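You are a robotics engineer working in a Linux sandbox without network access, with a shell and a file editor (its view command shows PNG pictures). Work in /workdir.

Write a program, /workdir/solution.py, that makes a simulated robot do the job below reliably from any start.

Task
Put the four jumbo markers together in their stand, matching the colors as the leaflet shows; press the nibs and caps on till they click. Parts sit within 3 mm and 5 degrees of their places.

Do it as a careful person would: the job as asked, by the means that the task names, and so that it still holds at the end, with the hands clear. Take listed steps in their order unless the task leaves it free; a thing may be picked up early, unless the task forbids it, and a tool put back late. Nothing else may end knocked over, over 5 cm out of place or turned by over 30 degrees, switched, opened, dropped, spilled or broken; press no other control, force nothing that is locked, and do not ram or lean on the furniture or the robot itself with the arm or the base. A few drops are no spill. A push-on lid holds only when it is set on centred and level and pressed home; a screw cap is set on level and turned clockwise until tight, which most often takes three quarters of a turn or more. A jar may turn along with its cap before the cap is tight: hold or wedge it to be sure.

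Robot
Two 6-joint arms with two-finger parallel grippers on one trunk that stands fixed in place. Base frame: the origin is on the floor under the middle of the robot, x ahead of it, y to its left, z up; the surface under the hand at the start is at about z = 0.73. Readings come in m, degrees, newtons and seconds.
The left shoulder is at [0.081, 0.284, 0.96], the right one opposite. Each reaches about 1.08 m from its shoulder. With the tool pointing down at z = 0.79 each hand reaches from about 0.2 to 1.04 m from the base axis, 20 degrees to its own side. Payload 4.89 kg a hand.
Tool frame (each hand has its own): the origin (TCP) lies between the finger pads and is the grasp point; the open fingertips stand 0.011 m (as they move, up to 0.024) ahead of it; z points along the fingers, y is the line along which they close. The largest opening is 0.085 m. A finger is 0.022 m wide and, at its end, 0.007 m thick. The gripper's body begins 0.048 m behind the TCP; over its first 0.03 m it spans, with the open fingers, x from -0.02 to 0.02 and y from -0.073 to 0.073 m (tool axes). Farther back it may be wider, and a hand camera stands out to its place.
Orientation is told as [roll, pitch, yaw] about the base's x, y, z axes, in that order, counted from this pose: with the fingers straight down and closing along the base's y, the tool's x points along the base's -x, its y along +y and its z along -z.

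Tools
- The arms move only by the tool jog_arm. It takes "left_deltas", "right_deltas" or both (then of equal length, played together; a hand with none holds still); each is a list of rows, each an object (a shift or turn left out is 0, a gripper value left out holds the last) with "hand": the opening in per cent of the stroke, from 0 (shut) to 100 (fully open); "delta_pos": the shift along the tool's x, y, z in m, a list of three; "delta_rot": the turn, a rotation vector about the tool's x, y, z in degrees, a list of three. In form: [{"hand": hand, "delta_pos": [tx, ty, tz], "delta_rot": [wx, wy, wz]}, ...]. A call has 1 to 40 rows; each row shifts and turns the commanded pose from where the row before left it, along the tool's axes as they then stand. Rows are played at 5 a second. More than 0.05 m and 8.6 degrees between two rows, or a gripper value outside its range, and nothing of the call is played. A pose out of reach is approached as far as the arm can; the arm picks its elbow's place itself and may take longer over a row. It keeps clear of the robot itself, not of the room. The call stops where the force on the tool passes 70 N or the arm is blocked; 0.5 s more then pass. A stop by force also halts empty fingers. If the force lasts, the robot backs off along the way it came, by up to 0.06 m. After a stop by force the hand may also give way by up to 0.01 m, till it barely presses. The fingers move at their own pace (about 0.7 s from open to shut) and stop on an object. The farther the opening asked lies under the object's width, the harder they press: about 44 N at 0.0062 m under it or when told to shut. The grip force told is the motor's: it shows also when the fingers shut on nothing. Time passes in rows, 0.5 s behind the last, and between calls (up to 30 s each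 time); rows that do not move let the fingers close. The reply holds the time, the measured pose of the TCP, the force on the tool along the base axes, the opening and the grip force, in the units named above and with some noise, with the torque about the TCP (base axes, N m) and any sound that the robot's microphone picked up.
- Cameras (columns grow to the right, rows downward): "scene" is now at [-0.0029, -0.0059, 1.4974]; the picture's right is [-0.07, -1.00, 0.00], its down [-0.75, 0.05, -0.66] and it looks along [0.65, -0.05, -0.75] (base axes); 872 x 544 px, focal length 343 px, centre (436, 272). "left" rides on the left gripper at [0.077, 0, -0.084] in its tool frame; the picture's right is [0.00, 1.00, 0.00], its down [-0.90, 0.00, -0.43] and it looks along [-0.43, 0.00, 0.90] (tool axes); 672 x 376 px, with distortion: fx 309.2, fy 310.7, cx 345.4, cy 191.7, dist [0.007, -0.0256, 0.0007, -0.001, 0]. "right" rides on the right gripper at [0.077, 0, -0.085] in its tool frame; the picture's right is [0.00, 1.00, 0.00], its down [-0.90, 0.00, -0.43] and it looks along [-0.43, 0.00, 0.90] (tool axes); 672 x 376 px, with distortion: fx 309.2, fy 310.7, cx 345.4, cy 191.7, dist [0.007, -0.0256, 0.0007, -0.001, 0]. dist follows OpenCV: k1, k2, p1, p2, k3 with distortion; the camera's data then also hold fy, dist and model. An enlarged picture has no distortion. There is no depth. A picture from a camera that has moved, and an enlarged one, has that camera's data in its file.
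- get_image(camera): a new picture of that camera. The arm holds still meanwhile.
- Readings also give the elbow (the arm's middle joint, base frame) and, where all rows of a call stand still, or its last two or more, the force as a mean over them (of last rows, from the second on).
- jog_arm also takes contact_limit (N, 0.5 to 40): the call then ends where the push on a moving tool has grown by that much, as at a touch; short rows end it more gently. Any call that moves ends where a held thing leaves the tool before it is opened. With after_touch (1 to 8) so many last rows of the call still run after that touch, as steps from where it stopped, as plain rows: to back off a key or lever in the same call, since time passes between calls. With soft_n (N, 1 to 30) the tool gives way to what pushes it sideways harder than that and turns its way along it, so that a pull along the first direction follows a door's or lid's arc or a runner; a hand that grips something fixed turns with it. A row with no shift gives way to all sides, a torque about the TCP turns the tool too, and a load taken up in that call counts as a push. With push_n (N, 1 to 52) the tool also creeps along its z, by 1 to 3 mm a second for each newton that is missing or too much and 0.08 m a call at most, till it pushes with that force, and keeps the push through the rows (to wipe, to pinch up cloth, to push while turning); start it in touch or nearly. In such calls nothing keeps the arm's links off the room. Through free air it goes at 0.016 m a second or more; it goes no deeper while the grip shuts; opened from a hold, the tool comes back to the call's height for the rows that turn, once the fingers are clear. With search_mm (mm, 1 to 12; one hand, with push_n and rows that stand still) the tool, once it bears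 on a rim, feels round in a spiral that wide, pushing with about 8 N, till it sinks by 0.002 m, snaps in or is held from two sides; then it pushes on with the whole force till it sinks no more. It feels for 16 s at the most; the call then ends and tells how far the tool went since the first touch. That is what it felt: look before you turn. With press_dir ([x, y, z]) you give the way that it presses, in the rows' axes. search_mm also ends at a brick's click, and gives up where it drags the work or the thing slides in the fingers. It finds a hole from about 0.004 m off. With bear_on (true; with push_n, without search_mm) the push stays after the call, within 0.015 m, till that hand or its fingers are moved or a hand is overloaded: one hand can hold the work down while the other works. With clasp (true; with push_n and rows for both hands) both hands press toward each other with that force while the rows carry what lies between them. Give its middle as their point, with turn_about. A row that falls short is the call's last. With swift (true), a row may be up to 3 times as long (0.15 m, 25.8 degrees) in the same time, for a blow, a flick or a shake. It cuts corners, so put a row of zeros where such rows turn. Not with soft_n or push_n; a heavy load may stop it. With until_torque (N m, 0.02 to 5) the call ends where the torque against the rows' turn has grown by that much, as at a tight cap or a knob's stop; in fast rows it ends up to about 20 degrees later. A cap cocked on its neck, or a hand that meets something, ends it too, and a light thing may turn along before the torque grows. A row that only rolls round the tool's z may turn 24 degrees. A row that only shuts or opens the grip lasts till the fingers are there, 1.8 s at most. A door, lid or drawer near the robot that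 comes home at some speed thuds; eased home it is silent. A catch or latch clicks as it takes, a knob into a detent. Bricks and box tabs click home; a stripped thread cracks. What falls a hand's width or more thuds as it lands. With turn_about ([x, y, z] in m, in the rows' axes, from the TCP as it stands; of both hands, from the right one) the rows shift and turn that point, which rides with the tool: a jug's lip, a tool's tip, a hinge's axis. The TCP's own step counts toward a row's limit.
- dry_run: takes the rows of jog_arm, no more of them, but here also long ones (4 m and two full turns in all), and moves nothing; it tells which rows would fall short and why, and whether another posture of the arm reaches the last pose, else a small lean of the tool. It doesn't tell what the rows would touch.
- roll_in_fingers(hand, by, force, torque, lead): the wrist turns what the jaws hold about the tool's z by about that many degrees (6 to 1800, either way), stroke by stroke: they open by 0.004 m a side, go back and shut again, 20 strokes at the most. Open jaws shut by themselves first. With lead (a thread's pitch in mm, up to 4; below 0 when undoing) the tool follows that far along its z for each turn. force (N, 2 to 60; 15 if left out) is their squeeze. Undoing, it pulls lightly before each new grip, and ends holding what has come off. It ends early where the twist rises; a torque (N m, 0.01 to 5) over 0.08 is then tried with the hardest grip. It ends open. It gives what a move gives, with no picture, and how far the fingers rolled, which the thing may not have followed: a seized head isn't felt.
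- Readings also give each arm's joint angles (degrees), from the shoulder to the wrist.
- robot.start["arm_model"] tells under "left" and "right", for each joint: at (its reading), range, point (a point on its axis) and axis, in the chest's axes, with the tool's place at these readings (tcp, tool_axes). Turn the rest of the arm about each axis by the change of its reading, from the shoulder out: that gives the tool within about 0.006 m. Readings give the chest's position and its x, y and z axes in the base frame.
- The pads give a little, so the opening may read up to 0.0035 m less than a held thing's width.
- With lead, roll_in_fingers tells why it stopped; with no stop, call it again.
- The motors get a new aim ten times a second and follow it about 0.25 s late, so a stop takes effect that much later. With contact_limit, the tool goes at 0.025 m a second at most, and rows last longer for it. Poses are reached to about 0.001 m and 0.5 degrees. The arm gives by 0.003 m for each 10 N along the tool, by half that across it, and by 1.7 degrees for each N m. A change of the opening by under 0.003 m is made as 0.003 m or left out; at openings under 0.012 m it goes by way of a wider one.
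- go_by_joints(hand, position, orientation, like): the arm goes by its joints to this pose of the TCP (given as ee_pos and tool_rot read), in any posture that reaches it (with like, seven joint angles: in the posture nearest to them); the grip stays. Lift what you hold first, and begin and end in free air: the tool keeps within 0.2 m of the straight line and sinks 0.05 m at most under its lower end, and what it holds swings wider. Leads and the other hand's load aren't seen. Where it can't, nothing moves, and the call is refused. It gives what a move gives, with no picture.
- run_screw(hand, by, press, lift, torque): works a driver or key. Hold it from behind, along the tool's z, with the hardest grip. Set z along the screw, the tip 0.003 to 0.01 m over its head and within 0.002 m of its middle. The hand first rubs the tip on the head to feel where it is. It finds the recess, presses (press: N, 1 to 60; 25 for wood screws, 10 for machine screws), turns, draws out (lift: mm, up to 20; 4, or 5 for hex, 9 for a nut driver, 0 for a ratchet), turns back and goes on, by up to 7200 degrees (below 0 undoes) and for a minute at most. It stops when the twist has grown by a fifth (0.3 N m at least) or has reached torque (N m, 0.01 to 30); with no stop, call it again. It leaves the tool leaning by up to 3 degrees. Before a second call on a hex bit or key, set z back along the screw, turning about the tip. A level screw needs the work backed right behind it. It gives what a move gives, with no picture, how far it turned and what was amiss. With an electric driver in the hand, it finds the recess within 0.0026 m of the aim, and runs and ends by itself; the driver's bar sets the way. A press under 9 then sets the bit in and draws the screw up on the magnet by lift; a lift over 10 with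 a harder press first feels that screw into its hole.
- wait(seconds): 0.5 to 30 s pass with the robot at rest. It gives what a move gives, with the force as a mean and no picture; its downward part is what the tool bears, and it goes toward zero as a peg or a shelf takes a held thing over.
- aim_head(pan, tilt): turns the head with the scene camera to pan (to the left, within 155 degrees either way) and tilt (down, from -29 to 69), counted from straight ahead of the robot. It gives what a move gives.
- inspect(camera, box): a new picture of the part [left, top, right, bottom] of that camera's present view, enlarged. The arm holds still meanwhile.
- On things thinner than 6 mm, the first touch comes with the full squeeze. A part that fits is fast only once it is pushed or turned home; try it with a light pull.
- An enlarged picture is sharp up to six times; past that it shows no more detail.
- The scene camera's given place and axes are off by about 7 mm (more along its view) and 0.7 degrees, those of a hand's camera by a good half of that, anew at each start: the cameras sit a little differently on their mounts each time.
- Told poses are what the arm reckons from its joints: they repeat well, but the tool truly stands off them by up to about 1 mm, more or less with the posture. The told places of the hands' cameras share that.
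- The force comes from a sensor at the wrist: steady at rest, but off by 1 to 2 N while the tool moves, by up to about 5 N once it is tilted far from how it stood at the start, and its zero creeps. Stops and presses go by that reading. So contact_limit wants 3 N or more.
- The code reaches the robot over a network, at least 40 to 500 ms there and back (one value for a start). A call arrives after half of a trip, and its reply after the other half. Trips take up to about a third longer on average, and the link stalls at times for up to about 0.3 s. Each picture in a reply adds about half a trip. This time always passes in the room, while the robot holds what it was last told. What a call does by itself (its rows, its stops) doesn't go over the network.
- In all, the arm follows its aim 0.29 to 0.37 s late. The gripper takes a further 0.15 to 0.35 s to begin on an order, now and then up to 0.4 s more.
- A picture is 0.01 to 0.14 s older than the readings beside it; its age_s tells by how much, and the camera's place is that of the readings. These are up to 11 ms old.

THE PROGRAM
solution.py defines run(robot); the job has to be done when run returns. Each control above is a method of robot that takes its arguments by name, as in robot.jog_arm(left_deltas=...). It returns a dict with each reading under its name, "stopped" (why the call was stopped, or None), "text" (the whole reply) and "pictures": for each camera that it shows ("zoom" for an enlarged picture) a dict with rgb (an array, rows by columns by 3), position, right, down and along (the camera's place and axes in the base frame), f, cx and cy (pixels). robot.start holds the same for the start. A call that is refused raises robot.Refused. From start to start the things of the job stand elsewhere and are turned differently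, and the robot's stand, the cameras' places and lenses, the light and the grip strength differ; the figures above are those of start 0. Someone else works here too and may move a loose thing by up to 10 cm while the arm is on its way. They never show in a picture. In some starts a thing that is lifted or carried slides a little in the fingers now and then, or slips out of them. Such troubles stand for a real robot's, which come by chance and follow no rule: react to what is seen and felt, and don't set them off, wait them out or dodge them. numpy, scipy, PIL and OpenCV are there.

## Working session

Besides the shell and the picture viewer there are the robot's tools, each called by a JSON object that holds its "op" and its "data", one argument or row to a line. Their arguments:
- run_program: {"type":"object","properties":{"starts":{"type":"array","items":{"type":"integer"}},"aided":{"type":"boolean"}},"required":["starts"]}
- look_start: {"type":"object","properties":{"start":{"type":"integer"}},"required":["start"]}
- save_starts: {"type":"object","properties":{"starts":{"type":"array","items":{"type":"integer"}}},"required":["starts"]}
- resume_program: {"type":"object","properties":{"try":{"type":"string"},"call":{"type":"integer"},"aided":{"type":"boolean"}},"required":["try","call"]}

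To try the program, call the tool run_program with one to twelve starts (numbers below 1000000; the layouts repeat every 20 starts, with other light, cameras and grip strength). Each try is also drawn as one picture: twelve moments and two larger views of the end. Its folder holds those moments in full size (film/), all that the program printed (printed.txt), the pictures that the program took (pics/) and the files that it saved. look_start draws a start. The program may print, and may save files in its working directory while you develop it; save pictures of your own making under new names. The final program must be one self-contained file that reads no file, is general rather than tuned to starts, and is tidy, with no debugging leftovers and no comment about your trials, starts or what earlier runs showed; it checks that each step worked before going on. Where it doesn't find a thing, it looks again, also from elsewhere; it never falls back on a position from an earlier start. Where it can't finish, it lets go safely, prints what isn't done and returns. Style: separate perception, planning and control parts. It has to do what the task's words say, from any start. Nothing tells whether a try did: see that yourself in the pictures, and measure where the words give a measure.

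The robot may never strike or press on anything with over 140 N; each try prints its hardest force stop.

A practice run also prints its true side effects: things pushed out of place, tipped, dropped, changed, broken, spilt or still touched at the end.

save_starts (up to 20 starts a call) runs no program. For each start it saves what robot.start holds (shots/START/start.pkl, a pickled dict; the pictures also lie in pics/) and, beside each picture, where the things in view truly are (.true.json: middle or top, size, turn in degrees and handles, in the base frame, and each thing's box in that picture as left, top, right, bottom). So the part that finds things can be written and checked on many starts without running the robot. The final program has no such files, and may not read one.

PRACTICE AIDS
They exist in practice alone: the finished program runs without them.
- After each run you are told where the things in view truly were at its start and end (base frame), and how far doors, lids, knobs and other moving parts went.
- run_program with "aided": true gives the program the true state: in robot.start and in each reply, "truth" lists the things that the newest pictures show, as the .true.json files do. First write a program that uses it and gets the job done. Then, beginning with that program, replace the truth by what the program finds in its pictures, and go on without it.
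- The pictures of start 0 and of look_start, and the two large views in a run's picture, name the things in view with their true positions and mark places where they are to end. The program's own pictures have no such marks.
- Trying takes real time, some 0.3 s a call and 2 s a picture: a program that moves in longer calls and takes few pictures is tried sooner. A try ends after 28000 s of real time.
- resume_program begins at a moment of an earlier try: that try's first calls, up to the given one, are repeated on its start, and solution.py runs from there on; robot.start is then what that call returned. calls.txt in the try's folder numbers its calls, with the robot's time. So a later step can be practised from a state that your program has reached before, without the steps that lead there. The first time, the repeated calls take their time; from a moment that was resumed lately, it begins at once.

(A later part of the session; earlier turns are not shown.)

```bash
cd /workdir && cat src/a_head.py src/b_see.py
```

```text
"""Put four jumbo markers together in their stand: barrels, ink cores, nibs, caps.

The file has five parts: the kit's dimensions, perception, planning, control and the job.
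Lengths are in metres and angles in degrees, in the robot's base frame unless said otherwise.
"""
import itertools
from dataclasses import dataclass

import cv2
import numpy as np
from scipy import ndimage
from scipy.optimize import least_squares
from scipy.spatial.transform import Rotation

# ======================================================================================
# The kit, and a little geometry
# ======================================================================================

MM = 0.001
UP = np.array([0.0, 0.0, 1.0])
HANDS = {"left": 1, "right": -1}
COLOURS = ("pink", "yellow", "green", "blue")
STEPS = ("barrel", "core", "nib", "cap")  # the leaflet's order


@dataclass
class Kind:
    """A kind of part: a solid of revolution, and how it goes into its marker."""
    pieces: list  # convex pieces from foot to head: (is coloured, [(height, radius), ...] in mm)
    grip: float  # height over the foot at which it is held
    seat: float  # height of its foot over the stand's top when it is in place
    mouth: float  # the same, when it rests on the rim that it has to pass
    clicks: bool

    @property
    def length(self):
        return self.pieces[-1][1][-1][0] * MM

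    @property
    def radius(self):
        return max(r for _, circles in self.pieces for _, r in circles) * MM


KINDS = {
    "barrel": Kind([(True, [(0, 9), (1, 10), (28, 10)]), (False, [(28, 10), (69, 10)]),
                    (True, [(69, 10), (78, 10)]), (True, [(78, 7.5), (85, 7.5)])],
                   grip=0.070, seat=-0.025, mouth=0.0, clicks=False),
    "core": Kind([(True, [(0, 4), (1.5, 5.25), (8, 5.25)]), (False, [(8, 5.25), (80, 5.25)]),
                  (True, [(80, 5.25), (86.5, 5.25), (88, 4)])],
                 grip=0.080, seat=-0.017, mouth=0.060, clicks=False),
    "nib": Kind([(True, [(0, 10), (24, 10)]), (False, [(24, 7.5), (30, 7.5), (40, 3.6)]),
                 (True, [(40, 2.6), (44, 2.6), (48, 1)])],
                grip=0.011, seat=0.053, mouth=0.060, clicks=True),
    "cap": Kind([(True, [(0, 10), (32, 10), (34, 8.5)])],
                grip=0.018, seat=0.075, mouth=0.083, clicks=True),
}
NECK, NECK_RADIUS = (0.022, 0.030), 0.0075  # the nib's white neck above its sleeve
RING_RADIUS, HOLE_RADIUS, PITCH = 0.018, 0.0105, 0.056
RING = [(True, [(0, RING_RADIUS / MM)])]

# The board that carries the stand, measured from the middle of the stand's top.
TABLE_LEVEL, MAT_LEVEL, RACK_LEVEL = -0.047, -0.030, -0.006
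MAT = (-0.185, 0.135, -0.370, 0.370, MAT_LEVEL)  # x from, x to, y from, y to, top
STAND = (-0.032, 0.032, -0.119, 0.119, 0.0)
RACKS = [(0.052, 0.088, 0.140, 0.350, RACK_LEVEL), (0.052, 0.088, -0.350, -0.140, RACK_LEVEL)]
ROW = [side * (0.161 + k * PITCH) for side in (1, -1) for k in range(4)]
RACK_X, PEG_X, PEG_RADIUS, PEG_HEIGHT = 0.070, -0.060, 0.007, 0.005
TABLE_HINT = 0.73  # about where the table is, until the hands' cameras have measured it


def unit(v):
    return v / np.linalg.norm(v, axis=-1, keepdims=True)


def turn(axis, degrees):
    return Rotation.from_euler(axis, degrees, degrees=True).as_matrix()


def heading(degrees):
    return turn("z", degrees)[:, 0]


def azimuth(v):
    return np.degrees(np.arctan2(v[1], v[0]))


def wrap(degrees):
    return (degrees + 180.0) % 360.0 - 180.0


def angle_between(a, b):
    return np.degrees(np.arccos(np.clip(unit(a) @ unit(b), -1, 1)))


def basis(axis):
    """Columns x, y, z with z along the axis and y level."""
    side = np.cross(UP, axis)
    y = unit(side) if np.linalg.norm(side) > 1e-3 else unit(np.cross(axis, [1.0, 0, 0]))
    return np.column_stack([np.cross(y, axis), y, axis])


@dataclass
class Frame:
    """An origin and three axes (the columns of a matrix)."""
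    origin: np.ndarray
    axes: np.ndarray

    def to_world(self, points):
        return self.origin + np.asarray(points) @ self.axes.T

    def to_local(self, points):
        return (np.asarray(points) - self.origin) @ self.axes

    def shifted(self, shift):
        return Frame(self.origin + shift, self.axes)

    def then(self, other):
        return Frame(self.to_world(other.origin), self.axes @ other.axes)

    def inverse(self):
        return Frame(-self.origin @ self.axes, self.axes.T)


@dataclass
class Pose:
    """Where a solid of revolution is: the middle of its foot, and the way to its head."""
    foot: np.ndarray
    axis: np.ndarray

    def at(self, height):
        return self.foot + height * self.axis

    def flipped(self, length):
        return Pose(self.at(length), -self.axis)

    def moved_by(self, frame):
        return Pose(frame.to_world(self.foot), frame.axes @ self.axis)


def marker_pieces(steps_done):
    """What shows of a marker after so many steps, with heights counted from the stand's top."""
    if steps_done == 0:
        return RING
    pieces, floor = [], np.inf
    for kind in [KINDS[name] for name in STEPS[:steps_done]][::-1]:
        lowest = 1.0 if kind is KINDS["barrel"] else max(kind.seat, -np.inf if kind.clicks else kind.mouth) / MM
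        pieces = clip_pieces(kind.pieces, kind.seat / MM, lowest, floor) + pieces
        floor = min(floor, lowest)
    return pieces


def clip_pieces(pieces, lift, low, high):
    """The pieces, lifted and cut to the heights between low and high (all in mm)."""
    kept = []
    for coloured, circles in pieces:
        heights, radii = (np.array(circles, float) + (lift, 0)).T
        if min(heights[-1], high) - max(heights[0], low) > 0.5:
            cut = np.unique(np.clip(heights, low, high))
            kept.append((coloured, list(zip(cut, np.interp(cut, heights, radii)))))
    return kept


# ======================================================================================
# Perception
# ======================================================================================

PLAIN, COLOURED, PALE = 0, 1, 2
CIRCLE = np.array([(np.cos(a), np.sin(a), 0) for a in np.linspace(0, 2 * np.pi, 36, endpoint=False)])


def camera_frame(picture):
    u, _, vt = np.linalg.svd(np.column_stack([picture[k] for k in ("right", "down", "along")]))
    return Frame(np.array(picture["position"], float), u @ vt)


class View:
    """An undistorted picture with its camera; `error` is where that sits off its told place."""

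    def __init__(self, picture, error=None):
        self.picture = picture
        self.rgb = cv2.GaussianBlur(picture["rgb"].astype(np.float32), (0, 0), 0.8)
        self.camera = camera_frame(picture) if error is None else camera_frame(picture).then(error)
        self.f = picture["f"]
        self.centre = np.array([picture["cx"], picture["cy"]]) - 0.5
        self.size = np.array(self.rgb.shape[1::-1])
        self.tints = {}

    def project(self, points):
        local = self.camera.to_local(points)
        return self.centre + self.f * local[..., :2] / np.maximum(local[..., 2:], 0.005)

    def shows(self, points, border=0):
        pixels = self.project(points)
        return np.all((pixels >= border) & (pixels <= self.size - 1 - border), axis=-1)

    def on_level(self, pixels, z):
        """Where the rays through these pixels meet the level z."""
        flat = (np.asarray(pixels, float) - self.centre) / self.f
        rays = np.concatenate([flat, np.ones_like(flat[..., :1])], axis=-1) @ self.camera.axes.T
        return self.camera.origin + rays * (z - self.camera.origin[2]) / np.minimum(rays[..., 2:], -0.01)

    def scale(self, point):
        """Pixels to the metre at this point."""
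        return self.f / max(self.camera.to_local(point)[2], 0.02)

    def tint(self, colour):
        """How clearly each pixel has the colour, from 0 to 1, whatever its brightness."""
        if colour not in self.tints:
            r, g, b = cv2.split(self.rgb)
            lead = {"pink": np.minimum(r - g, 2 * (b - g)), "yellow": g - b - np.abs(r - g),
                    "green": g - np.maximum(r, b), "blue": b - np.maximum(r, g)}[colour]
            self.tints[colour] = np.clip((lead / (self.rgb.max(axis=2) + 10) - 0.1) / 0.35, 0, 1)
        return self.tints[colour]

    def darkness(self):
        return np.clip((45 - self.rgb.max(axis=2)) / 25, 0, 1)


def sample(image, pixels):
    grid = np.asarray(pixels, np.float32).reshape(len(pixels), -1, 2)
    values = cv2.remap(image, grid, None, cv2.INTER_LINEAR, borderMode=cv2.BORDER_REPLICATE)
    return values.reshape(np.shape(pixels)[:-1] + image.shape[2:])


def silhouettes(view, pieces, pose):
    """Each piece's outline as (is coloured, pixels, points), the farthest piece first."""
    axes, eye = basis(pose.axis), (view.camera.origin - pose.foot) @ pose.axis / MM
    outlines = []
    for coloured, circles in sorted(pieces, key=lambda p: -max(p[1][0][0] - eye, eye - p[1][-1][0])):
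        points = pose.foot + np.concatenate([CIRCLE * r + UP * h for h, r in circles]) * MM @ axes.T
        pixels = view.project(points)
        hull = cv2.convexHull(pixels.astype(np.float32), returnPoints=False)[:, 0]
        outlines.append((coloured, pixels[hull], points[hull]))
    return outlines


def paint(canvas, pixels, value):
    cv2.fillConvexPoly(canvas, np.round(np.clip(pixels, -5000, 5000) * 16).astype(np.int32), value, shift=4)


def cover(view, solids, corners=()):
    """The pixels taken up by these (pieces, pose) and by the hulls of these sets of corners."""
    mask = np.zeros(view.rgb.shape[:2], np.uint8)
    for pieces, pose in solids:
        for _, pixels, _ in silhouettes(view, pieces, pose):
            paint(mask, pixels, 1)
    for points in corners:
        paint(mask, cv2.convexHull(view.project(points).astype(np.float32))[:, 0], 1)
    return cv2.dilate(mask, np.ones((7, 7))) > 0


def colour_edges(view, pieces, pose, ignore=None):
    """Points where the model's colour ends, with the picture's normals that lead out of it."""
    labels = np.zeros(view.rgb.shape[:2], np.uint8)
    spacing = max(2.0, 0.8 * MM * view.scale(pose.foot))
    points, normals = [], []
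    for coloured, pixels, corners in silhouettes(view, pieces, pose):
        paint(labels, pixels, COLOURED if coloured else PLAIN)
        sides = np.roll(pixels, -1, axis=0) - pixels
        run = np.concatenate([[0], np.cumsum(np.linalg.norm(sides, axis=1) + 1e-9)])
        place = np.interp(np.arange(0, run[-1], max(spacing, run[-1] / 400)), run, np.arange(len(run)))
        side, share = place.astype(int), (place % 1)[:, None]
        points.append(corners[side] * (1 - share) + np.roll(corners, -1, axis=0)[side] * share)
        normals.append(unit(sides[side][:, ::-1] * (1, -1) + 1e-12))
    points, normals = np.concatenate(points), np.concatenate(normals)
    shown = view.shows(points, border=4)
    points, normals = points[shown], normals[shown]
    pixels = view.project(points)
    inner, outer = (labels[tuple(np.round(pixels + k * normals).astype(int).T[::-1])] for k in (-1.8, 1.8))
    edge = inner != outer
    if ignore is not None:
        edge &= ~ignore[tuple(np.round(pixels).astype(int).T[::-1])]
    return points[edge], (normals * np.where(inner == COLOURED, 1, -1)[:, None])[edge]


def seek_edges(view, tint, points, normals, reach):
    """How far along each normal the colour really ends (pixels), and whether it clearly does."""
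    scale = view.scale(points.mean(axis=0))
    width, span = int(np.clip(0.8 * MM * scale, 2, 5)), int(max(3, reach * scale))
    steps = np.arange(-span - width, span + width + 1)
    pixels = view.project(points)
    line = sample(tint, pixels[:, None] + steps[:, None] * normals[:, None])
    kernel = np.concatenate([np.ones(width), [0], -np.ones(width)]) / width
    drop = ndimage.correlate1d(line, kernel, axis=1)[:, width:-width]
    steps = steps[width:-width]
    best = np.argmax(drop * (1 - 0.4 * (steps / span) ** 2), axis=1)
    fine = steps[best][:, None] + np.arange(-2.5, 2.6, 0.5)
    colours = sample(view.rgb, pixels[:, None] + fine[..., None] * normals[:, None])
    change = np.square(np.diff(colours, axis=1)).sum(axis=2) ** 2 + 1e-6
    offsets = ((fine[:, 1:] - 0.25) * change).sum(axis=1) / change.sum(axis=1)
    return offsets, drop[np.arange(len(best)), best] > 0.2


@dataclass
class Prior:
    """What is known of a pose beforehand: the spread of a point on its axis, and of its lean."""
    pose: Pose
    spread: tuple  # mm, along the three axes
    lean: tuple  # degrees, toward the three axes
    height: float = 0.0
    axes: np.ndarray = None

    def equations(self, pose):
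        """Weighted rows and misfits for a step (shift in mm, turn about the prior's point in degrees)."""
        axes = np.eye(3) if self.axes is None else self.axes
        rows = np.zeros((6, 6))
        rows[:3, :3] = axes.T
        rows[3:, 3:] = np.cross(pose.axis, axes.T)
        misfit = np.concatenate([(self.pose.at(self.height) - pose.at(self.height)) @ axes / MM,
                                 np.degrees((self.pose.axis - pose.axis) @ axes)])
        weights = 1 / np.array(self.spread + self.lean, float)
        return rows * weights[:, None], misfit * weights


def fit(views, colour, pieces, prior, reach=4 * MM, ignore=None, shaded=False):
    """Fit a model to the edges of its colour; gives the pose and the share of edges confirmed."""
    pose, share = prior.pose, 0.0
    tints = [np.maximum(v.tint(colour), v.darkness()) if shaded else v.tint(colour) for v in views]
    for span in np.repeat(np.geomspace(reach, 0.8 * MM, 4), 2):
        pivot = pose.at(prior.height)
        rows, misfits, slack, expected = [], [], [], 0
        for view, tint in zip(views, tints):
            points, normals = colour_edges(view, pieces, pose, ignore)
            expected += len(points)
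            if len(points) < 6:
                continue
            offsets, clear = seek_edges(view, tint, points, normals, span)
            local = view.camera.to_local(points)
            slope = np.column_stack([normals, -(normals * local[:, :2]).sum(axis=1) / local[:, 2]])
            slope = slope @ view.camera.axes.T
            pixel = local[:, 2] / view.f / MM
            swing = np.radians(np.cross((points - pivot) / MM, slope))
            rows.append(np.column_stack([slope, swing, pixel])[clear])
            misfits.append((offsets * pixel)[clear])
            slack.append(np.maximum(0.5, 1.2 * pixel)[clear])
        if sum(map(len, rows)) < 6:
            return pose, 0.0
        rows, misfits, slack = np.concatenate(rows), np.concatenate(misfits), np.concatenate(slack)
        step = robust_step(rows, misfits, np.maximum(slack, span / MM / 3) / 2, *prior.equations(pose))
        axis = Rotation.from_rotvec(step[3:6], degrees=True).apply(pose.axis)
        pose = Pose(pivot + step[:3] * MM - prior.height * axis, axis)
        share = np.sum(np.abs(misfits - rows @ step) < slack) / expected
    return pose, share


def robust_step(rows, misfits, spread, prior_rows, prior_misfits):
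    """Least squares that ignores strays; the last unknown is a blur that widens every outline."""
    known = np.zeros((7, 7))
    known[:6, :6] = prior_rows.T @ prior_rows + 1e-3 * np.eye(6)
    known[6, 6] = 1 / 0.3 ** 2
    pull = np.append(prior_rows.T @ prior_misfits, 0)
    step = np.zeros(7)
    for _ in range(4):
        weights = min(1, 30 / len(rows)) / (spread ** 2 + (misfits - rows @ step) ** 2)
        step = np.linalg.solve(known + rows.T * weights @ rows, pull + rows.T * weights @ misfits)
    return step


def level_grid(low, high, z, cell):
    x, y = np.meshgrid(*(np.arange(a, b, cell) for a, b in zip(low, high)), indexing="ij")
    return np.dstack([x, y, np.full_like(x, z)])


def find_rings(view, z, around=(0.6, 0.0), reach=0.5):
    """The middles of the stand's four rings by colour, or None."""
    cell = 2 * MM
    grid = level_grid(np.subtract(around, reach), np.add(around, reach), z, cell)
    radius = np.hypot(*np.mgrid[-13:14, -13:14]) * cell
    ring = (radius > HOLE_RADIUS + MM) & (radius < RING_RADIUS - MM)
    halo = (radius > RING_RADIUS + 2 * MM) & (radius < RING_RADIUS + 7 * MM)
    kernel = (ring / ring.sum() - halo / halo.sum()).astype(np.float32)
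    pixels, shown, peaks = view.project(grid), view.shows(grid), []
    for colour in COLOURS:
        score = cv2.filter2D(sample(view.tint(colour), pixels) * shown, -1, kernel)
        tops = (score == cv2.dilate(score, np.ones((11, 11)))) & (score > 0.2)
        peaks.append(sorted(zip(score[tops], grid[tops]), key=lambda peak: -peak[0])[:4])
    for four in sorted(itertools.product(*peaks), key=lambda four: -sum(score for score, _ in four)):
        rings = dict(zip(COLOURS, (point for _, point in four)))
        stand, slots = stand_from_rings(rings)
        if all(np.linalg.norm(stand.to_world([0, slots[c], 0]) - rings[c]) < 6 * MM for c in COLOURS):
            return rings
    return None


def stand_from_rings(rings):
    """The stand's frame (y along the row, to the left) and each colour's place along it."""
    order = sorted(COLOURS, key=lambda colour: rings[colour][1])
    stand = Frame(np.mean(list(rings.values()), axis=0), turn("z", azimuth(rings[order[3]] - rings[order[0]]) - 90))
    return stand, {colour: (k - 1.5) * PITCH for k, colour in enumerate(order)}


def ring_outlines(view, stand):
    """The pixels on the outer edge of each ring in this view, by colour."""
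    outlines = {}
    for colour, middle in (find_rings(view, stand.origin[2], stand.origin[:2], 0.16) or {}).items():
        pose, share = fit([view], colour, RING, Prior(Pose(middle, UP), (5, 5, 10), (1, 1, 1)))
        if share > 0.6:
            points, normals = colour_edges(view, RING, pose)
            offsets, clear = seek_edges(view, view.tint(colour), points, normals, MM)
            outlines[colour] = (view.project(points) + offsets[:, None] * normals)[clear]
    return outlines


def calibrate(sightings, stand, slots):
    """A hand camera's error and the stand's frame, from (view, ring outlines) seen from several sides."""
    def unpack(x):
        error = Frame(x[:3] * MM, Rotation.from_rotvec(x[3:6], degrees=True).as_matrix())
        return error, Frame(stand.origin + x[6:9] * MM, turn("z", x[9]) @ stand.axes)

    def misfits(x):
        error, guess = unpack(x)
        parts = [x[:3] / 3, x[3:6] / 0.4]
        for view, outlines in sightings:
            view.camera = camera_frame(view.picture).then(error)
            for colour, pixels in outlines.items():
                spokes = view.on_level(pixels, guess.origin[2]) - guess.to_world([0, slots[colour], 0])
                parts.append((np.linalg.norm(spokes, axis=1) - RING_RADIUS) / MM - x[10])
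        return np.concatenate(parts)

    rough = least_squares(misfits, np.zeros(11))
    result = least_squares(misfits, rough.x, loss="soft_l1", f_scale=0.4)
    return *unpack(result.x), np.median(np.abs(result.fun)) * MM
```

```bash
cd /workdir && cat src/c_see.py src/d_plan.py
```

```text
CELL, WALL, HEAP = 0.01, 0.9, 0.07  # the clutter map's cell; how high a wall and a heap of cloth are
MAP_LOW, MAP_HIGH = np.array([-0.18, -0.9]), np.array([0.6, 0.9])


@dataclass
class Sighting:
    name: str
    colour: str
    pose: Pose
    share: float  # of its edges that the pictures confirm


def overlap(view, colour, pieces, pose):
    """How well the model covers the picture's colour in and around it, from 0 to 1."""
    outlines = silhouettes(view, pieces, pose)
    corners = np.concatenate([pixels for _, pixels, _ in outlines])
    halo = int(4 * MM * view.scale(pose.foot)) + 1
    low = np.clip(corners.min(axis=0) - halo, 0, view.size).astype(int)
    high = np.clip(corners.max(axis=0) + halo + 1, 0, view.size).astype(int)
    tint = view.tint(colour)[low[1]:high[1], low[0]:high[0]]
    if tint.size == 0:
        return 0.0
    labels = np.zeros(tint.shape, np.uint8)
    for coloured, pixels, _ in outlines:
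        paint(labels, pixels - low, COLOURED if coloured else PALE)
    inside = labels == COLOURED
    around = (cv2.dilate(labels, np.ones((2 * halo + 1,) * 2)) > 0) & (labels == PLAIN)
    return tint[inside].sum() / (inside.sum() + tint[around].sum() + 1)


def resting_poses(view, kind, pixel, board):
    """Poses at rest, lying or on either end, that put a coloured end of the part at this pixel."""
    ends = kind.pieces[::len(kind.pieces) - 1] if kind.length > 0.06 else kind.pieces[:1]
    for _, circles in ends:
        height = (circles[0][0] + circles[-1][0]) / 2 * MM
        ways = [(heading(a), kind.radius) for a in range(0, 360, 12)] + [(UP, height), (-UP, kind.length - height)]
        for (axis, over), level in itertools.product(ways, (MAT_LEVEL, TABLE_LEVEL)):
            point = view.on_level(pixel, board.level(level) + over)
            if board.covers(MAT, point, 0.012 if level == MAT_LEVEL else 0) == (level == MAT_LEVEL):
                yield Pose(point - height * axis, axis)


def shown_pieces(kind, pose, board):
    """A part's pieces, less what a rack hides of them."""
    if pose.axis[2] > 0.95 and board.in_rack(pose.foot):
        return clip_pieces(kind.pieces, 0, (RACK_LEVEL - MAT_LEVEL) / MM + 1, np.inf)
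    return kind.pieces


def resting_prior(kind, pose, level=1.0):
    """A part at rest is free along the floor; `level` (mm, degrees) is how far it may be off it."""
    if abs(pose.axis[2]) > 0.95:
        return Prior(pose, (6, 6, level), (level,) * 3, kind.grip)
    return Prior(pose, (6, 6, level), (15, 15, level), kind.grip)


def find_parts(view, colour, names, board, hidden):
    """The loose parts of this colour in the view, the clearest first; `hidden` masks what to ignore."""
    glint = 2 * int(2.5 * MM * view.scale(view.on_level(view.size / 2, board.level(MAT_LEVEL)))) + 1
    mask = cv2.morphologyEx(((view.tint(colour) > 0.5) & ~hidden).astype(np.uint8), cv2.MORPH_OPEN, np.ones((3, 3)))
    _, _, stats, centres = cv2.connectedComponentsWithStats(cv2.morphologyEx(mask, cv2.MORPH_CLOSE, np.ones((glint,) * 2)))
    guesses = []
    for pixel, count in zip(centres[1:], stats[1:, cv2.CC_STAT_AREA]):
        point = view.on_level(pixel, board.level(MAT_LEVEL))
        if not 40 < count / (view.scale(point) * MM) ** 2 < 3000 or board.is_cluttered(point):
            continue
        for name in names:
            kind = KINDS[name]
            scored = [(overlap(view, colour, shown_pieces(kind, pose, board), pose), pose)
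                      for pose in resting_poses(view, kind, pixel, board)]
            for score, pose in sorted(scored, key=lambda item: -item[0])[:2]:
                if score > 0.4:
                    pose, share = fit([view], colour, shown_pieces(kind, pose, board), resting_prior(kind, pose))
                    guesses.append((share + score, Sighting(name, colour, pose, share)))
    found = []
    for _, guess in sorted(guesses, key=lambda item: -item[0]):
        if guess.share > 0.3 and not any(clash(view, guess, other) for other in found):
            found.append(guess)
    return found


def clash(view, a, b):
    """Whether two sightings explain the same patch of the picture."""
    def spine(sighting):
        return view.project(sighting.pose.at(np.linspace(0.1, 0.9, 12)[:, None] * KINDS[sighting.name].length))
    gap = np.linalg.norm(spine(a)[:, None] - spine(b), axis=2).min()
    return gap < 7 * MM * view.scale(a.pose.foot)


def hollowness(view, pose):
    """How much the cap's end at the pose's foot looks like a hole: near 0 for its flat top."""
    def brightness(radii):
        points = pose.foot + np.concatenate([CIRCLE * r for r in radii]) * MM @ basis(pose.axis).T
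        return np.log(sample(view.rgb, view.project(points)).max(axis=1) + 4)
    bore, lip = brightness([1, 3, 5, 6.5]), brightness([9.2])
    return np.median(lip) - np.percentile(bore, 25), np.percentile(bore, 90) - np.percentile(bore, 10)


def clutter_heights(view, stand):
    """How high the things around the board rise over each cell of a grid on the table."""
    grid = level_grid(MAP_LOW, MAP_HIGH, TABLE_LEVEL, CELL)
    r, g, b = cv2.split(sample(view.rgb, view.project(stand.to_world(grid))) + 4)
    warmth, yellowness = np.log(r / b), np.log(g / b) - 1.5 * np.log(r / g)
    x, y = grid[..., 0], grid[..., 1]
    beyond = np.max([MAT[0] - x, x - MAT[1], MAT[2] - y, y - MAT[3]], axis=0)
    rim = (beyond > 0.025) & (beyond < 0.05) & (x < 0)
    wood, mat = np.median(warmth[rim]), np.median(warmth[beyond < -0.03])
    cloth = solid_patches((yellowness > np.median(yellowness[rim]) + 0.25) & (beyond > 0.015), 3, 0.008)
    pale = (warmth < wood - 0.3 * (wood - mat)) | ~view.shows(stand.to_world(grid))
    tall = solid_patches(pale & (beyond > 0.015), 7, 0.004)
    heights = tall * WALL
    for row in range(1, len(heights)):  # a card leans back from its foot; a wall runs on from the front
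        heights[row] = np.minimum(heights[row], heights[row - 1] + 3.5 * CELL)
    return np.maximum(heights, np.minimum(1.5 * CELL * ndimage.distance_transform_edt(cloth), HEAP))


def solid_patches(mask, width, area):
    """The mask's large patches, with their holes filled and without what is under `width` cells wide."""
    mask = cv2.morphologyEx(mask.astype(np.uint8), cv2.MORPH_CLOSE, np.ones((3, 3)))
    mask = cv2.morphologyEx(ndimage.binary_fill_holes(mask).astype(np.uint8), cv2.MORPH_OPEN, np.ones((width,) * 2))
    patches, _ = ndimage.label(mask)
    return (patches > 0) & (np.bincount(patches.ravel())[patches] * CELL ** 2 > area)


# ======================================================================================
# Planning
# ======================================================================================

STROKE = 0.085
TOOL_DOWN = np.diag([-1.0, 1.0, -1.0])
TRAVEL_ROOM, GRASP_ROOM = 12 * MM, 1.2 * MM
PLAYS = (14 * MM, 9 * MM, 5.5 * MM)  # how much wider than a part the fingers open, the roomiest first


class Board:
    """The board with its stand and racks, the clutter around it, and the parts last seen on it."""

    def __init__(self, frame, slots, heights):
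        self.frame, self.slots = frame, slots
        self.yaw = azimuth(frame.axes[:, 0])
        free = heights[..., None] <= np.arange(0, WALL + CELL, CELL)
        free[-1, :, 0] = False
        self.room = (ndimage.distance_transform_edt(free) - 0.5) * CELL
        self.covered = ndimage.binary_erosion(heights > 0, iterations=3, border_value=1)
        self.markers = {colour: Pose(frame.to_world([0, y, 0]), UP) for colour, y in slots.items()}
        self.done = dict.fromkeys(COLOURS, 0)  # steps done on each marker
        self.loose = {}  # (name, colour): Sighting

    def level(self, height):
        return self.frame.origin[2] + height

    def covers(self, box, point, margin=0.0):
        x, y, _ = self.frame.to_local(point)
        return max(box[0] - x, x - box[1], box[2] - y, y - box[3]) < margin

    def floor(self, point):
        return self.level(MAT_LEVEL if self.covers(MAT, point) else TABLE_LEVEL)

    def in_rack(self, point):
        return any(self.covers(rack, point) for rack in RACKS)

    def cells(self, points):
        cells = np.round((self.frame.to_local(points) - (*MAP_LOW, TABLE_LEVEL)) / CELL).astype(int)
        return tuple(np.clip(cells, 0, np.array(self.room.shape) - 1).T)

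    def is_cluttered(self, point):
        return self.covered[self.cells(point)[:2]] or self.frame.to_local(point)[0] < MAP_LOW[0] - 0.07

    def still_loose(self, colour):
        return STEPS[self.done[colour]:]

    def stand_mask(self, view):
        """The pixels that the stand's rings and the markers in it take up."""
        return cover(view, [(RING + marker_pieces(self.done[c]), pose) for c, pose in self.markers.items()])


class Obstacles:
    """Everything on the table as boxes, cylinders and the clutter map, but for the things left out."""

    def __init__(self, board, without=()):
        self.board = board
        grown = np.array([-1, 1, -1, 1, 0]) * MM
        boxes = np.array([(-2, 2, -2, 2, TABLE_LEVEL)] + [grown + box for box in (MAT, STAND, *RACKS)])
        self.low = np.column_stack([boxes[:, [0, 2]], np.full(len(boxes), -1.0)])
        self.high = boxes[:, [1, 3, 4]]
        peg = [(True, [(0, PEG_RADIUS / MM), (PEG_HEIGHT / MM, PEG_RADIUS / MM)])]
        solids = [(peg, Pose(board.frame.to_world([PEG_X, y, MAT_LEVEL]), UP)) for y in ROW]
        solids += [(KINDS[part.name].pieces, part.pose) for key, part in board.loose.items() if key not in without]
        solids += [(marker_pieces(board.done[colour]), pose) for colour, pose in board.markers.items()
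                   if colour not in without]
        rods = [(pose.at((c[0][0] + c[-1][0]) / 2 * MM), pose.axis, (c[-1][0] - c[0][0]) / 2 * MM,
                 (max(r for _, r in c) + 1) * MM) for pieces, pose in solids for _, c in pieces]
        self.middles, self.axes, self.halves, self.radii = map(np.array, zip(*rods))

    def clearance(self, centres, radii):
        """The least gap between these spheres and anything else."""
        local = self.board.frame.to_local(centres)[:, None]
        out = np.maximum(self.low - local, local - self.high)
        boxes = np.linalg.norm(np.maximum(out, 0), axis=2) + np.minimum(out.max(axis=2), 0)
        along = centres @ self.axes.T - (self.middles * self.axes).sum(axis=1)
        squares = (centres ** 2).sum(axis=1)[:, None] - 2 * centres @ self.middles.T + (self.middles ** 2).sum(axis=1)
        across = np.sqrt(np.maximum(squares - along ** 2, 0)) - self.radii
        along = np.abs(along) - self.halves
        rods = np.hypot(np.maximum(across, 0), np.maximum(along, 0)) + np.minimum(np.maximum(across, along), 0)
        clutter = self.board.room[self.board.cells(centres)] + np.where(radii < 0.008, 0.015, 0)
        return (np.min([boxes.min(axis=1), rods.min(axis=1), clutter], axis=0) - radii).min()


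def tool_axes(yaw, tilt=0.0, roll=0.0):
    """Fingers down, then tilted (above 0 the camera's side goes down) and turned about the vertical."""
    return turn("ZYX", [yaw, -tilt, roll]) @ TOOL_DOWN


def tool_angles(axes):
    return Rotation.from_matrix(axes @ TOOL_DOWN).as_euler("ZYX", degrees=True) * (1, -1, 1)


def tip_reach(opening):
    """How far the fingertips stand ahead of the TCP: they swing forward as they close."""
    return np.sqrt(0.0575 ** 2 - (opening / 2 - 0.0057) ** 2) - 0.033


def hand_spheres(opening, load=None):
    """The gripper, and the (kind, pose) that it holds, as rows of x, y, z, radius in the tool's frame."""
    tip, inner = tip_reach(opening), opening / 2
    outline = [(0, 0), (0, 3.7), (0, 7.5), (5, 0), (5, 11), (10, 0), (10, 13.5), (16, 0), (16, 14), (23, 0),
               (23, 15), (30, 0), (30, 15.5), (37, 0), (37, 17)]
    spheres = [(x, side * (inner + out * MM), tip - back * MM, 0) for side in (1, -1)
               for x in np.linspace(-0.011, 0.011, 4) for back, out in outline]
    spheres += [(x, side * (inner + 0.018), tip - back, 0.015) for side in (1, -1)
                for x in (-0.007, 0.007) for back in (0.05, 0.062)]
    spheres += [(0, side * 0.045, z, 0.022) for side in (1, -1) for z in (-0.06, -0.08)]
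    spheres += [(0, 0, z, 0.044) for z in (-0.09, -0.115, -0.14, -0.17, -0.2)]
    spheres += [(0.083, 0, -0.096, 0.024), (0.055, 0, -0.115, 0.022), (-0.04, 0, -0.097, 0.032), (-0.04, 0, -0.123, 0.032)]
    if load:
        kind, pose = load
        spheres += [(*pose.at(h), kind.radius) for h in np.linspace(0.5 * kind.radius, kind.length - kind.radius, 6)]
    return np.array(spheres, float)


def arm_posture(hand, tool):
    """The arm's heading and its links as spheres for this tool frame, or None where it can't get there."""
    side, pointing = HANDS[hand], tool.axes[:, 2]
    base, wrist = np.array([0.06, 0.42 * side, 0.96]), tool.origin - 0.242 * pointing
    radius = np.linalg.norm((wrist - base)[:2])
    if radius < 0.17:
        return None
    yaw = azimuth(wrist - base) + side * np.degrees(np.arcsin(0.134 / radius))
    outward = side * heading(yaw + 90)
    link = unit(np.cross(pointing, heading(yaw + 90)))
    knuckle = wrist - 0.1 * link
    forearm = knuckle + 0.134 * outward
    span = np.linalg.norm(forearm - base)
    if not 0.14 < span < 0.805 or angle_between(-link, tool.axes[:, 0]) > 172 or (forearm - base) @ heading(yaw) < 0.04:
        return None
    along = (span ** 2 + 0.425 ** 2 - 0.392 ** 2) / (2 * span)
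    way = (forearm - base) / span
    elbow = base + along * way + np.sqrt(0.425 ** 2 - along ** 2) * np.cross(way, heading(yaw + 90))
    centres = [wrist, wrist - 0.025 * pointing, knuckle, (knuckle + forearm) / 2, *np.linspace(forearm, elbow, 6)]
    return yaw, np.column_stack([centres, np.full(len(centres), 0.066)])


def clearance(hand, tool, spheres, obstacles):
    """The least gap between the arm with its hand and anything else; far below 0 if out of reach."""
    posture = arm_posture(hand, tool)
    if posture is None:
        return -1.0
    centres = np.concatenate([tool.to_world(spheres[:, :3]), posture[1][:, :3]])
    return obstacles.clearance(centres, np.concatenate([spheres[:, 3], posture[1][:, 3]]))


def line(hand, start, goal, step, swing):
    """Frames from just after start to goal, turning the way round that the wrist allows."""
    ends = []
    for tool in (start, goal):
        angles, posture = tool_angles(tool.axes), arm_posture(hand, tool)
        around = posture[0] if posture else 0.0
        ends.append(np.array([*tool.origin, around + wrap(angles[0] - around), *angles[1:]]))
    change = ends[1] - ends[0]
    count = int(np.ceil(max(np.linalg.norm(change[:3]) / step, np.linalg.norm(change[3:]) / swing, 1)))
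    return [Frame(x[:3], tool_axes(*x[3:])) for x in np.linspace(*ends, count + 1)[1:]]


def is_clear(hand, start, corners, spheres, obstacles):
    """Whether the way through these corners keeps its distance, as far as its two ends allow."""
    tight = [clearance(hand, tool, spheres, obstacles) for tool in (start, corners[-1])]
    for a, b in zip([start] + corners, corners):
        for tool in line(hand, a, b, 0.015, 6):
            allowed = [gap + 0.15 * np.linalg.norm(tool.origin - end.origin)
                       for gap, end in zip(tight, (start, corners[-1]))]
            if clearance(hand, tool, spheres, obstacles) < min(TRAVEL_ROOM, *allowed) - MM:
                return False
    return tight[1] > 0


def routes(hand, start, goal, spheres, obstacles):
    """Free ways from start to goal as lists of corners: straight, or up, across and down."""
    def over(tool, z, upright):
        return Frame(np.array([*tool.origin[:2], z]), tool_axes(tool_angles(tool.axes)[0]) if upright else tool.axes)

    low, high = sorted([start.origin[2], goal.origin[2]])
    ways = [[goal]]
    for rise, upright in itertools.product((0, 0.03, 0.06, 0.1, 0.15, 0.22), (False, True)):
        corners = [over(tool, high + rise, upright) for tool in (start, goal) if high + rise - tool.origin[2] > 0.005]
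        ways += [corners + [goal]] if corners and (rise or not upright) else []
    return (way for way in ways if is_clear(hand, start, way, spheres, obstacles))


@dataclass
class Grasp:
    """A way to take a part, told relative to the part so that it can follow a better measurement."""
    kind: Kind
    width: float  # of the part between the pads
    play: float  # how much wider the fingers open
    height: float  # of the point on the part's axis that the pads take
    depth: float  # how far below that point they reach
    yaw: float  # from the part's own azimuth; for a standing part, from the base's x
    tilt: float = 0.0
    roll: float = 0.0
    aside: float = 0.0  # along the tool's x

    @property
    def opening(self):
        return self.width + self.play

    def tool(self, pose):
        standing = abs(pose.axis[2]) > 0.9
        yaw = self.yaw + (0 if standing else azimuth(pose.axis))
        lowest = np.array([0.011 * np.clip(self.tilt / 20, -1, 1) + self.aside, 0, tip_reach(self.width)])
        axes = tool_axes(yaw, self.tilt, self.roll)
        return Frame(pose.at(self.height) - axes @ (lowest + self.depth * UP @ tool_axes(0, self.tilt)), axes)

    def ready(self, pose):
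        """Where the hand waits above the part."""
        above = max(pose.foot[2], pose.at(self.kind.length)[2]) - pose.at(self.height)[2]
        return self.tool(pose).shifted(UP * max(0.045, above + 0.03))

    def held(self, pose, tool):
        """The part's pose in the tool's frame, once the pads have centred it."""
        pose = pose.moved_by(tool.inverse())
        axis = unit(pose.axis * ((0, 1, 0) if abs(pose.axis[1]) > 0.7 else (1, 0, 1)))
        return Pose(pose.at(self.height) * (1, 0, 1) - self.height * axis, axis)

    def is_free(self, hand, pose, obstacles):
        tool, spheres = self.tool(pose), hand_spheres(self.opening)
        return all(clearance(hand, tool.shifted(UP * rise), spheres, obstacles) > GRASP_ROOM
                   for rise in (0, 0.005, 0.012, 0.02, 0.03, 0.045))


def direct_grasps(kind, pose, board):
    """Grasps from which the part can be set upright on its marker, the best first."""
    width, lean = 2 * kind.radius, angle_between(pose.axis, UP)
    if pose.axis[2] > 0.9:
        return [Grasp(kind, width, play, max(kind.grip, 0.014), 0.01, board.yaw + yaw)
                for play in PLAYS for yaw in (0, 30, -30, 60, -60, 90, -90)]
    return [Grasp(kind, width, play, kind.grip, kind.radius - 2 * MM, yaw, hold - lean)
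            for play in PLAYS for yaw in (0, 6, -6) for hold in (45, 55, 35, 62) if abs(hold - lean) < 60]


def other_grasps(kind, pose, board):
    """Grasps that only serve to lay the part down where there is more room, the best first."""
    width, depth = 2 * kind.radius, kind.radius - 2 * MM
    if abs(pose.axis[2]) > 0.9:
        return [Grasp(kind, width, play, kind.length / 2, 0.008, board.yaw + yaw, tilt)
                for play in PLAYS for tilt in (-55, 35) for yaw in range(-120, 121, 30)]
    widest = [h * MM for _, circles in kind.pieces for h, r in circles if r * MM == kind.radius]
    spots = [(width, np.interp(share, (0, 1), (widest[0], widest[-1]))) for share in (0.5, 0.25, 0.75, 0, 1)]
    spots += [(2 * NECK_RADIUS, NECK[0] + 0.012)] if kind is KINDS["nib"] else []
    sides = [Grasp(kind, across, play, height, 3.5 * MM if roll else depth, yaw, tilt, roll)
             for rolls in ((0,), (13, -13)) for across, height in spots for play in PLAYS
             for tilt in (0, -25, 25, -45) for roll in rolls for yaw in (0, 180)]
    ends = [Grasp(kind, kind.length, play, kind.length / 2, depth, yaw, aside=aside * MM)
            for play in PLAYS for aside in (0, 4, -4) for yaw in (90, -90) if kind.length + play < STROKE]
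    return sides + ends


def tool_for(held, goal, yaw):
    """The tool frame that brings a part held so (in the tool's frame) to the goal pose."""
    in_hand = np.degrees(np.arctan2(-held.axis[0], -held.axis[2]))
    wanted = np.degrees(np.arctan2(goal.axis @ heading(yaw), goal.axis[2]))
    axes = tool_axes(yaw, wrap(in_hand - wanted) if abs(held.axis[1]) < 0.7 else 0)
    axes = Rotation.align_vectors([goal.axis], [axes @ held.axis])[0].as_matrix() @ axes
    return Frame(goal.foot - axes @ held.foot, axes)


def seating_yaws(hand, kind, held, colour, board):
    """The yaws with which a part held so can be brought down on its marker."""
    obstacles, spheres = Obstacles(board, [colour]), hand_spheres(2 * kind.radius + PLAYS[0])
    for yaw in board.yaw - HANDS[hand] * np.array([0, 20, -20, 40, -40, 60]):
        tool = tool_for(held, Pose(board.markers[colour].at(kind.seat), UP), yaw)
        if all(clearance(hand, tool.shifted(UP * rise), spheres, obstacles) > 3 * MM for rise in (0, 0.04, 0.1)):
            yield yaw


def lay_downs(hand, grasp, held, board):
    """Tool frames that lay a held part on a free spot of the mat, where it can be taken anew."""
    kind, obstacles, spheres = grasp.kind, Obstacles(board), hand_spheres(grasp.opening)
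    for y, way in itertools.product((0.22, 0.15, 0.29, 0.08, 0.0), (0, -45, 45, -90, 90)):
        axis = heading(board.yaw + way)
        middle = board.frame.to_world([-0.125, y * HANDS[hand], MAT_LEVEL + kind.radius])
        pose = Pose(middle - axis * kind.length / 2, axis)
        spine = pose.at(np.linspace(0, kind.length, 8)[:, None]) + 0.012 * UP
        if obstacles.clearance(spine, np.zeros(8)) < kind.radius + 0.011:
            continue
        if not direct_grasps(kind, pose, board)[0].is_free(hand, pose, obstacles):
            continue
        for rise, yaw in itertools.product((0, 3 * MM, 6 * MM), (0, 180)):
            tool = tool_for(held, pose, azimuth(axis) + yaw).shifted(UP * rise)
            if angle_between(tool.axes[:, 2], -UP) < 62 and clearance(hand, tool, spheres, obstacles) > 0:
                yield tool
                break


def viewpoints(hand, now, mount, target, ways, distance, obstacles):
    """Tool frames from which the hand's camera sees the target from one of these directions."""
    spheres, yaw = hand_spheres(STROKE), tool_angles(now.axes)[0]
    for way in ways:
        options = []
        for angles in itertools.product(obstacles.board.yaw + np.arange(-120, 121, 30), (0, -15, 15, -30, 30, -45)):
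            axes = tool_axes(*angles)
            right, down, along = -way @ axes @ mount.axes
            if abs(right) < 0.75 * along and -0.42 * along < down < 0.15 * along:
                effort = abs(angles[0] - yaw) + 0.5 * abs(angles[0]) + abs(angles[1]) + 60 * (1 - along)
                options.append((effort, Frame(target + distance * way - axes @ mount.origin, axes)))
        for _, tool in sorted(options, key=lambda option: option[0]):
            if clearance(hand, tool, spheres, obstacles) > TRAVEL_ROOM:
                yield tool
```

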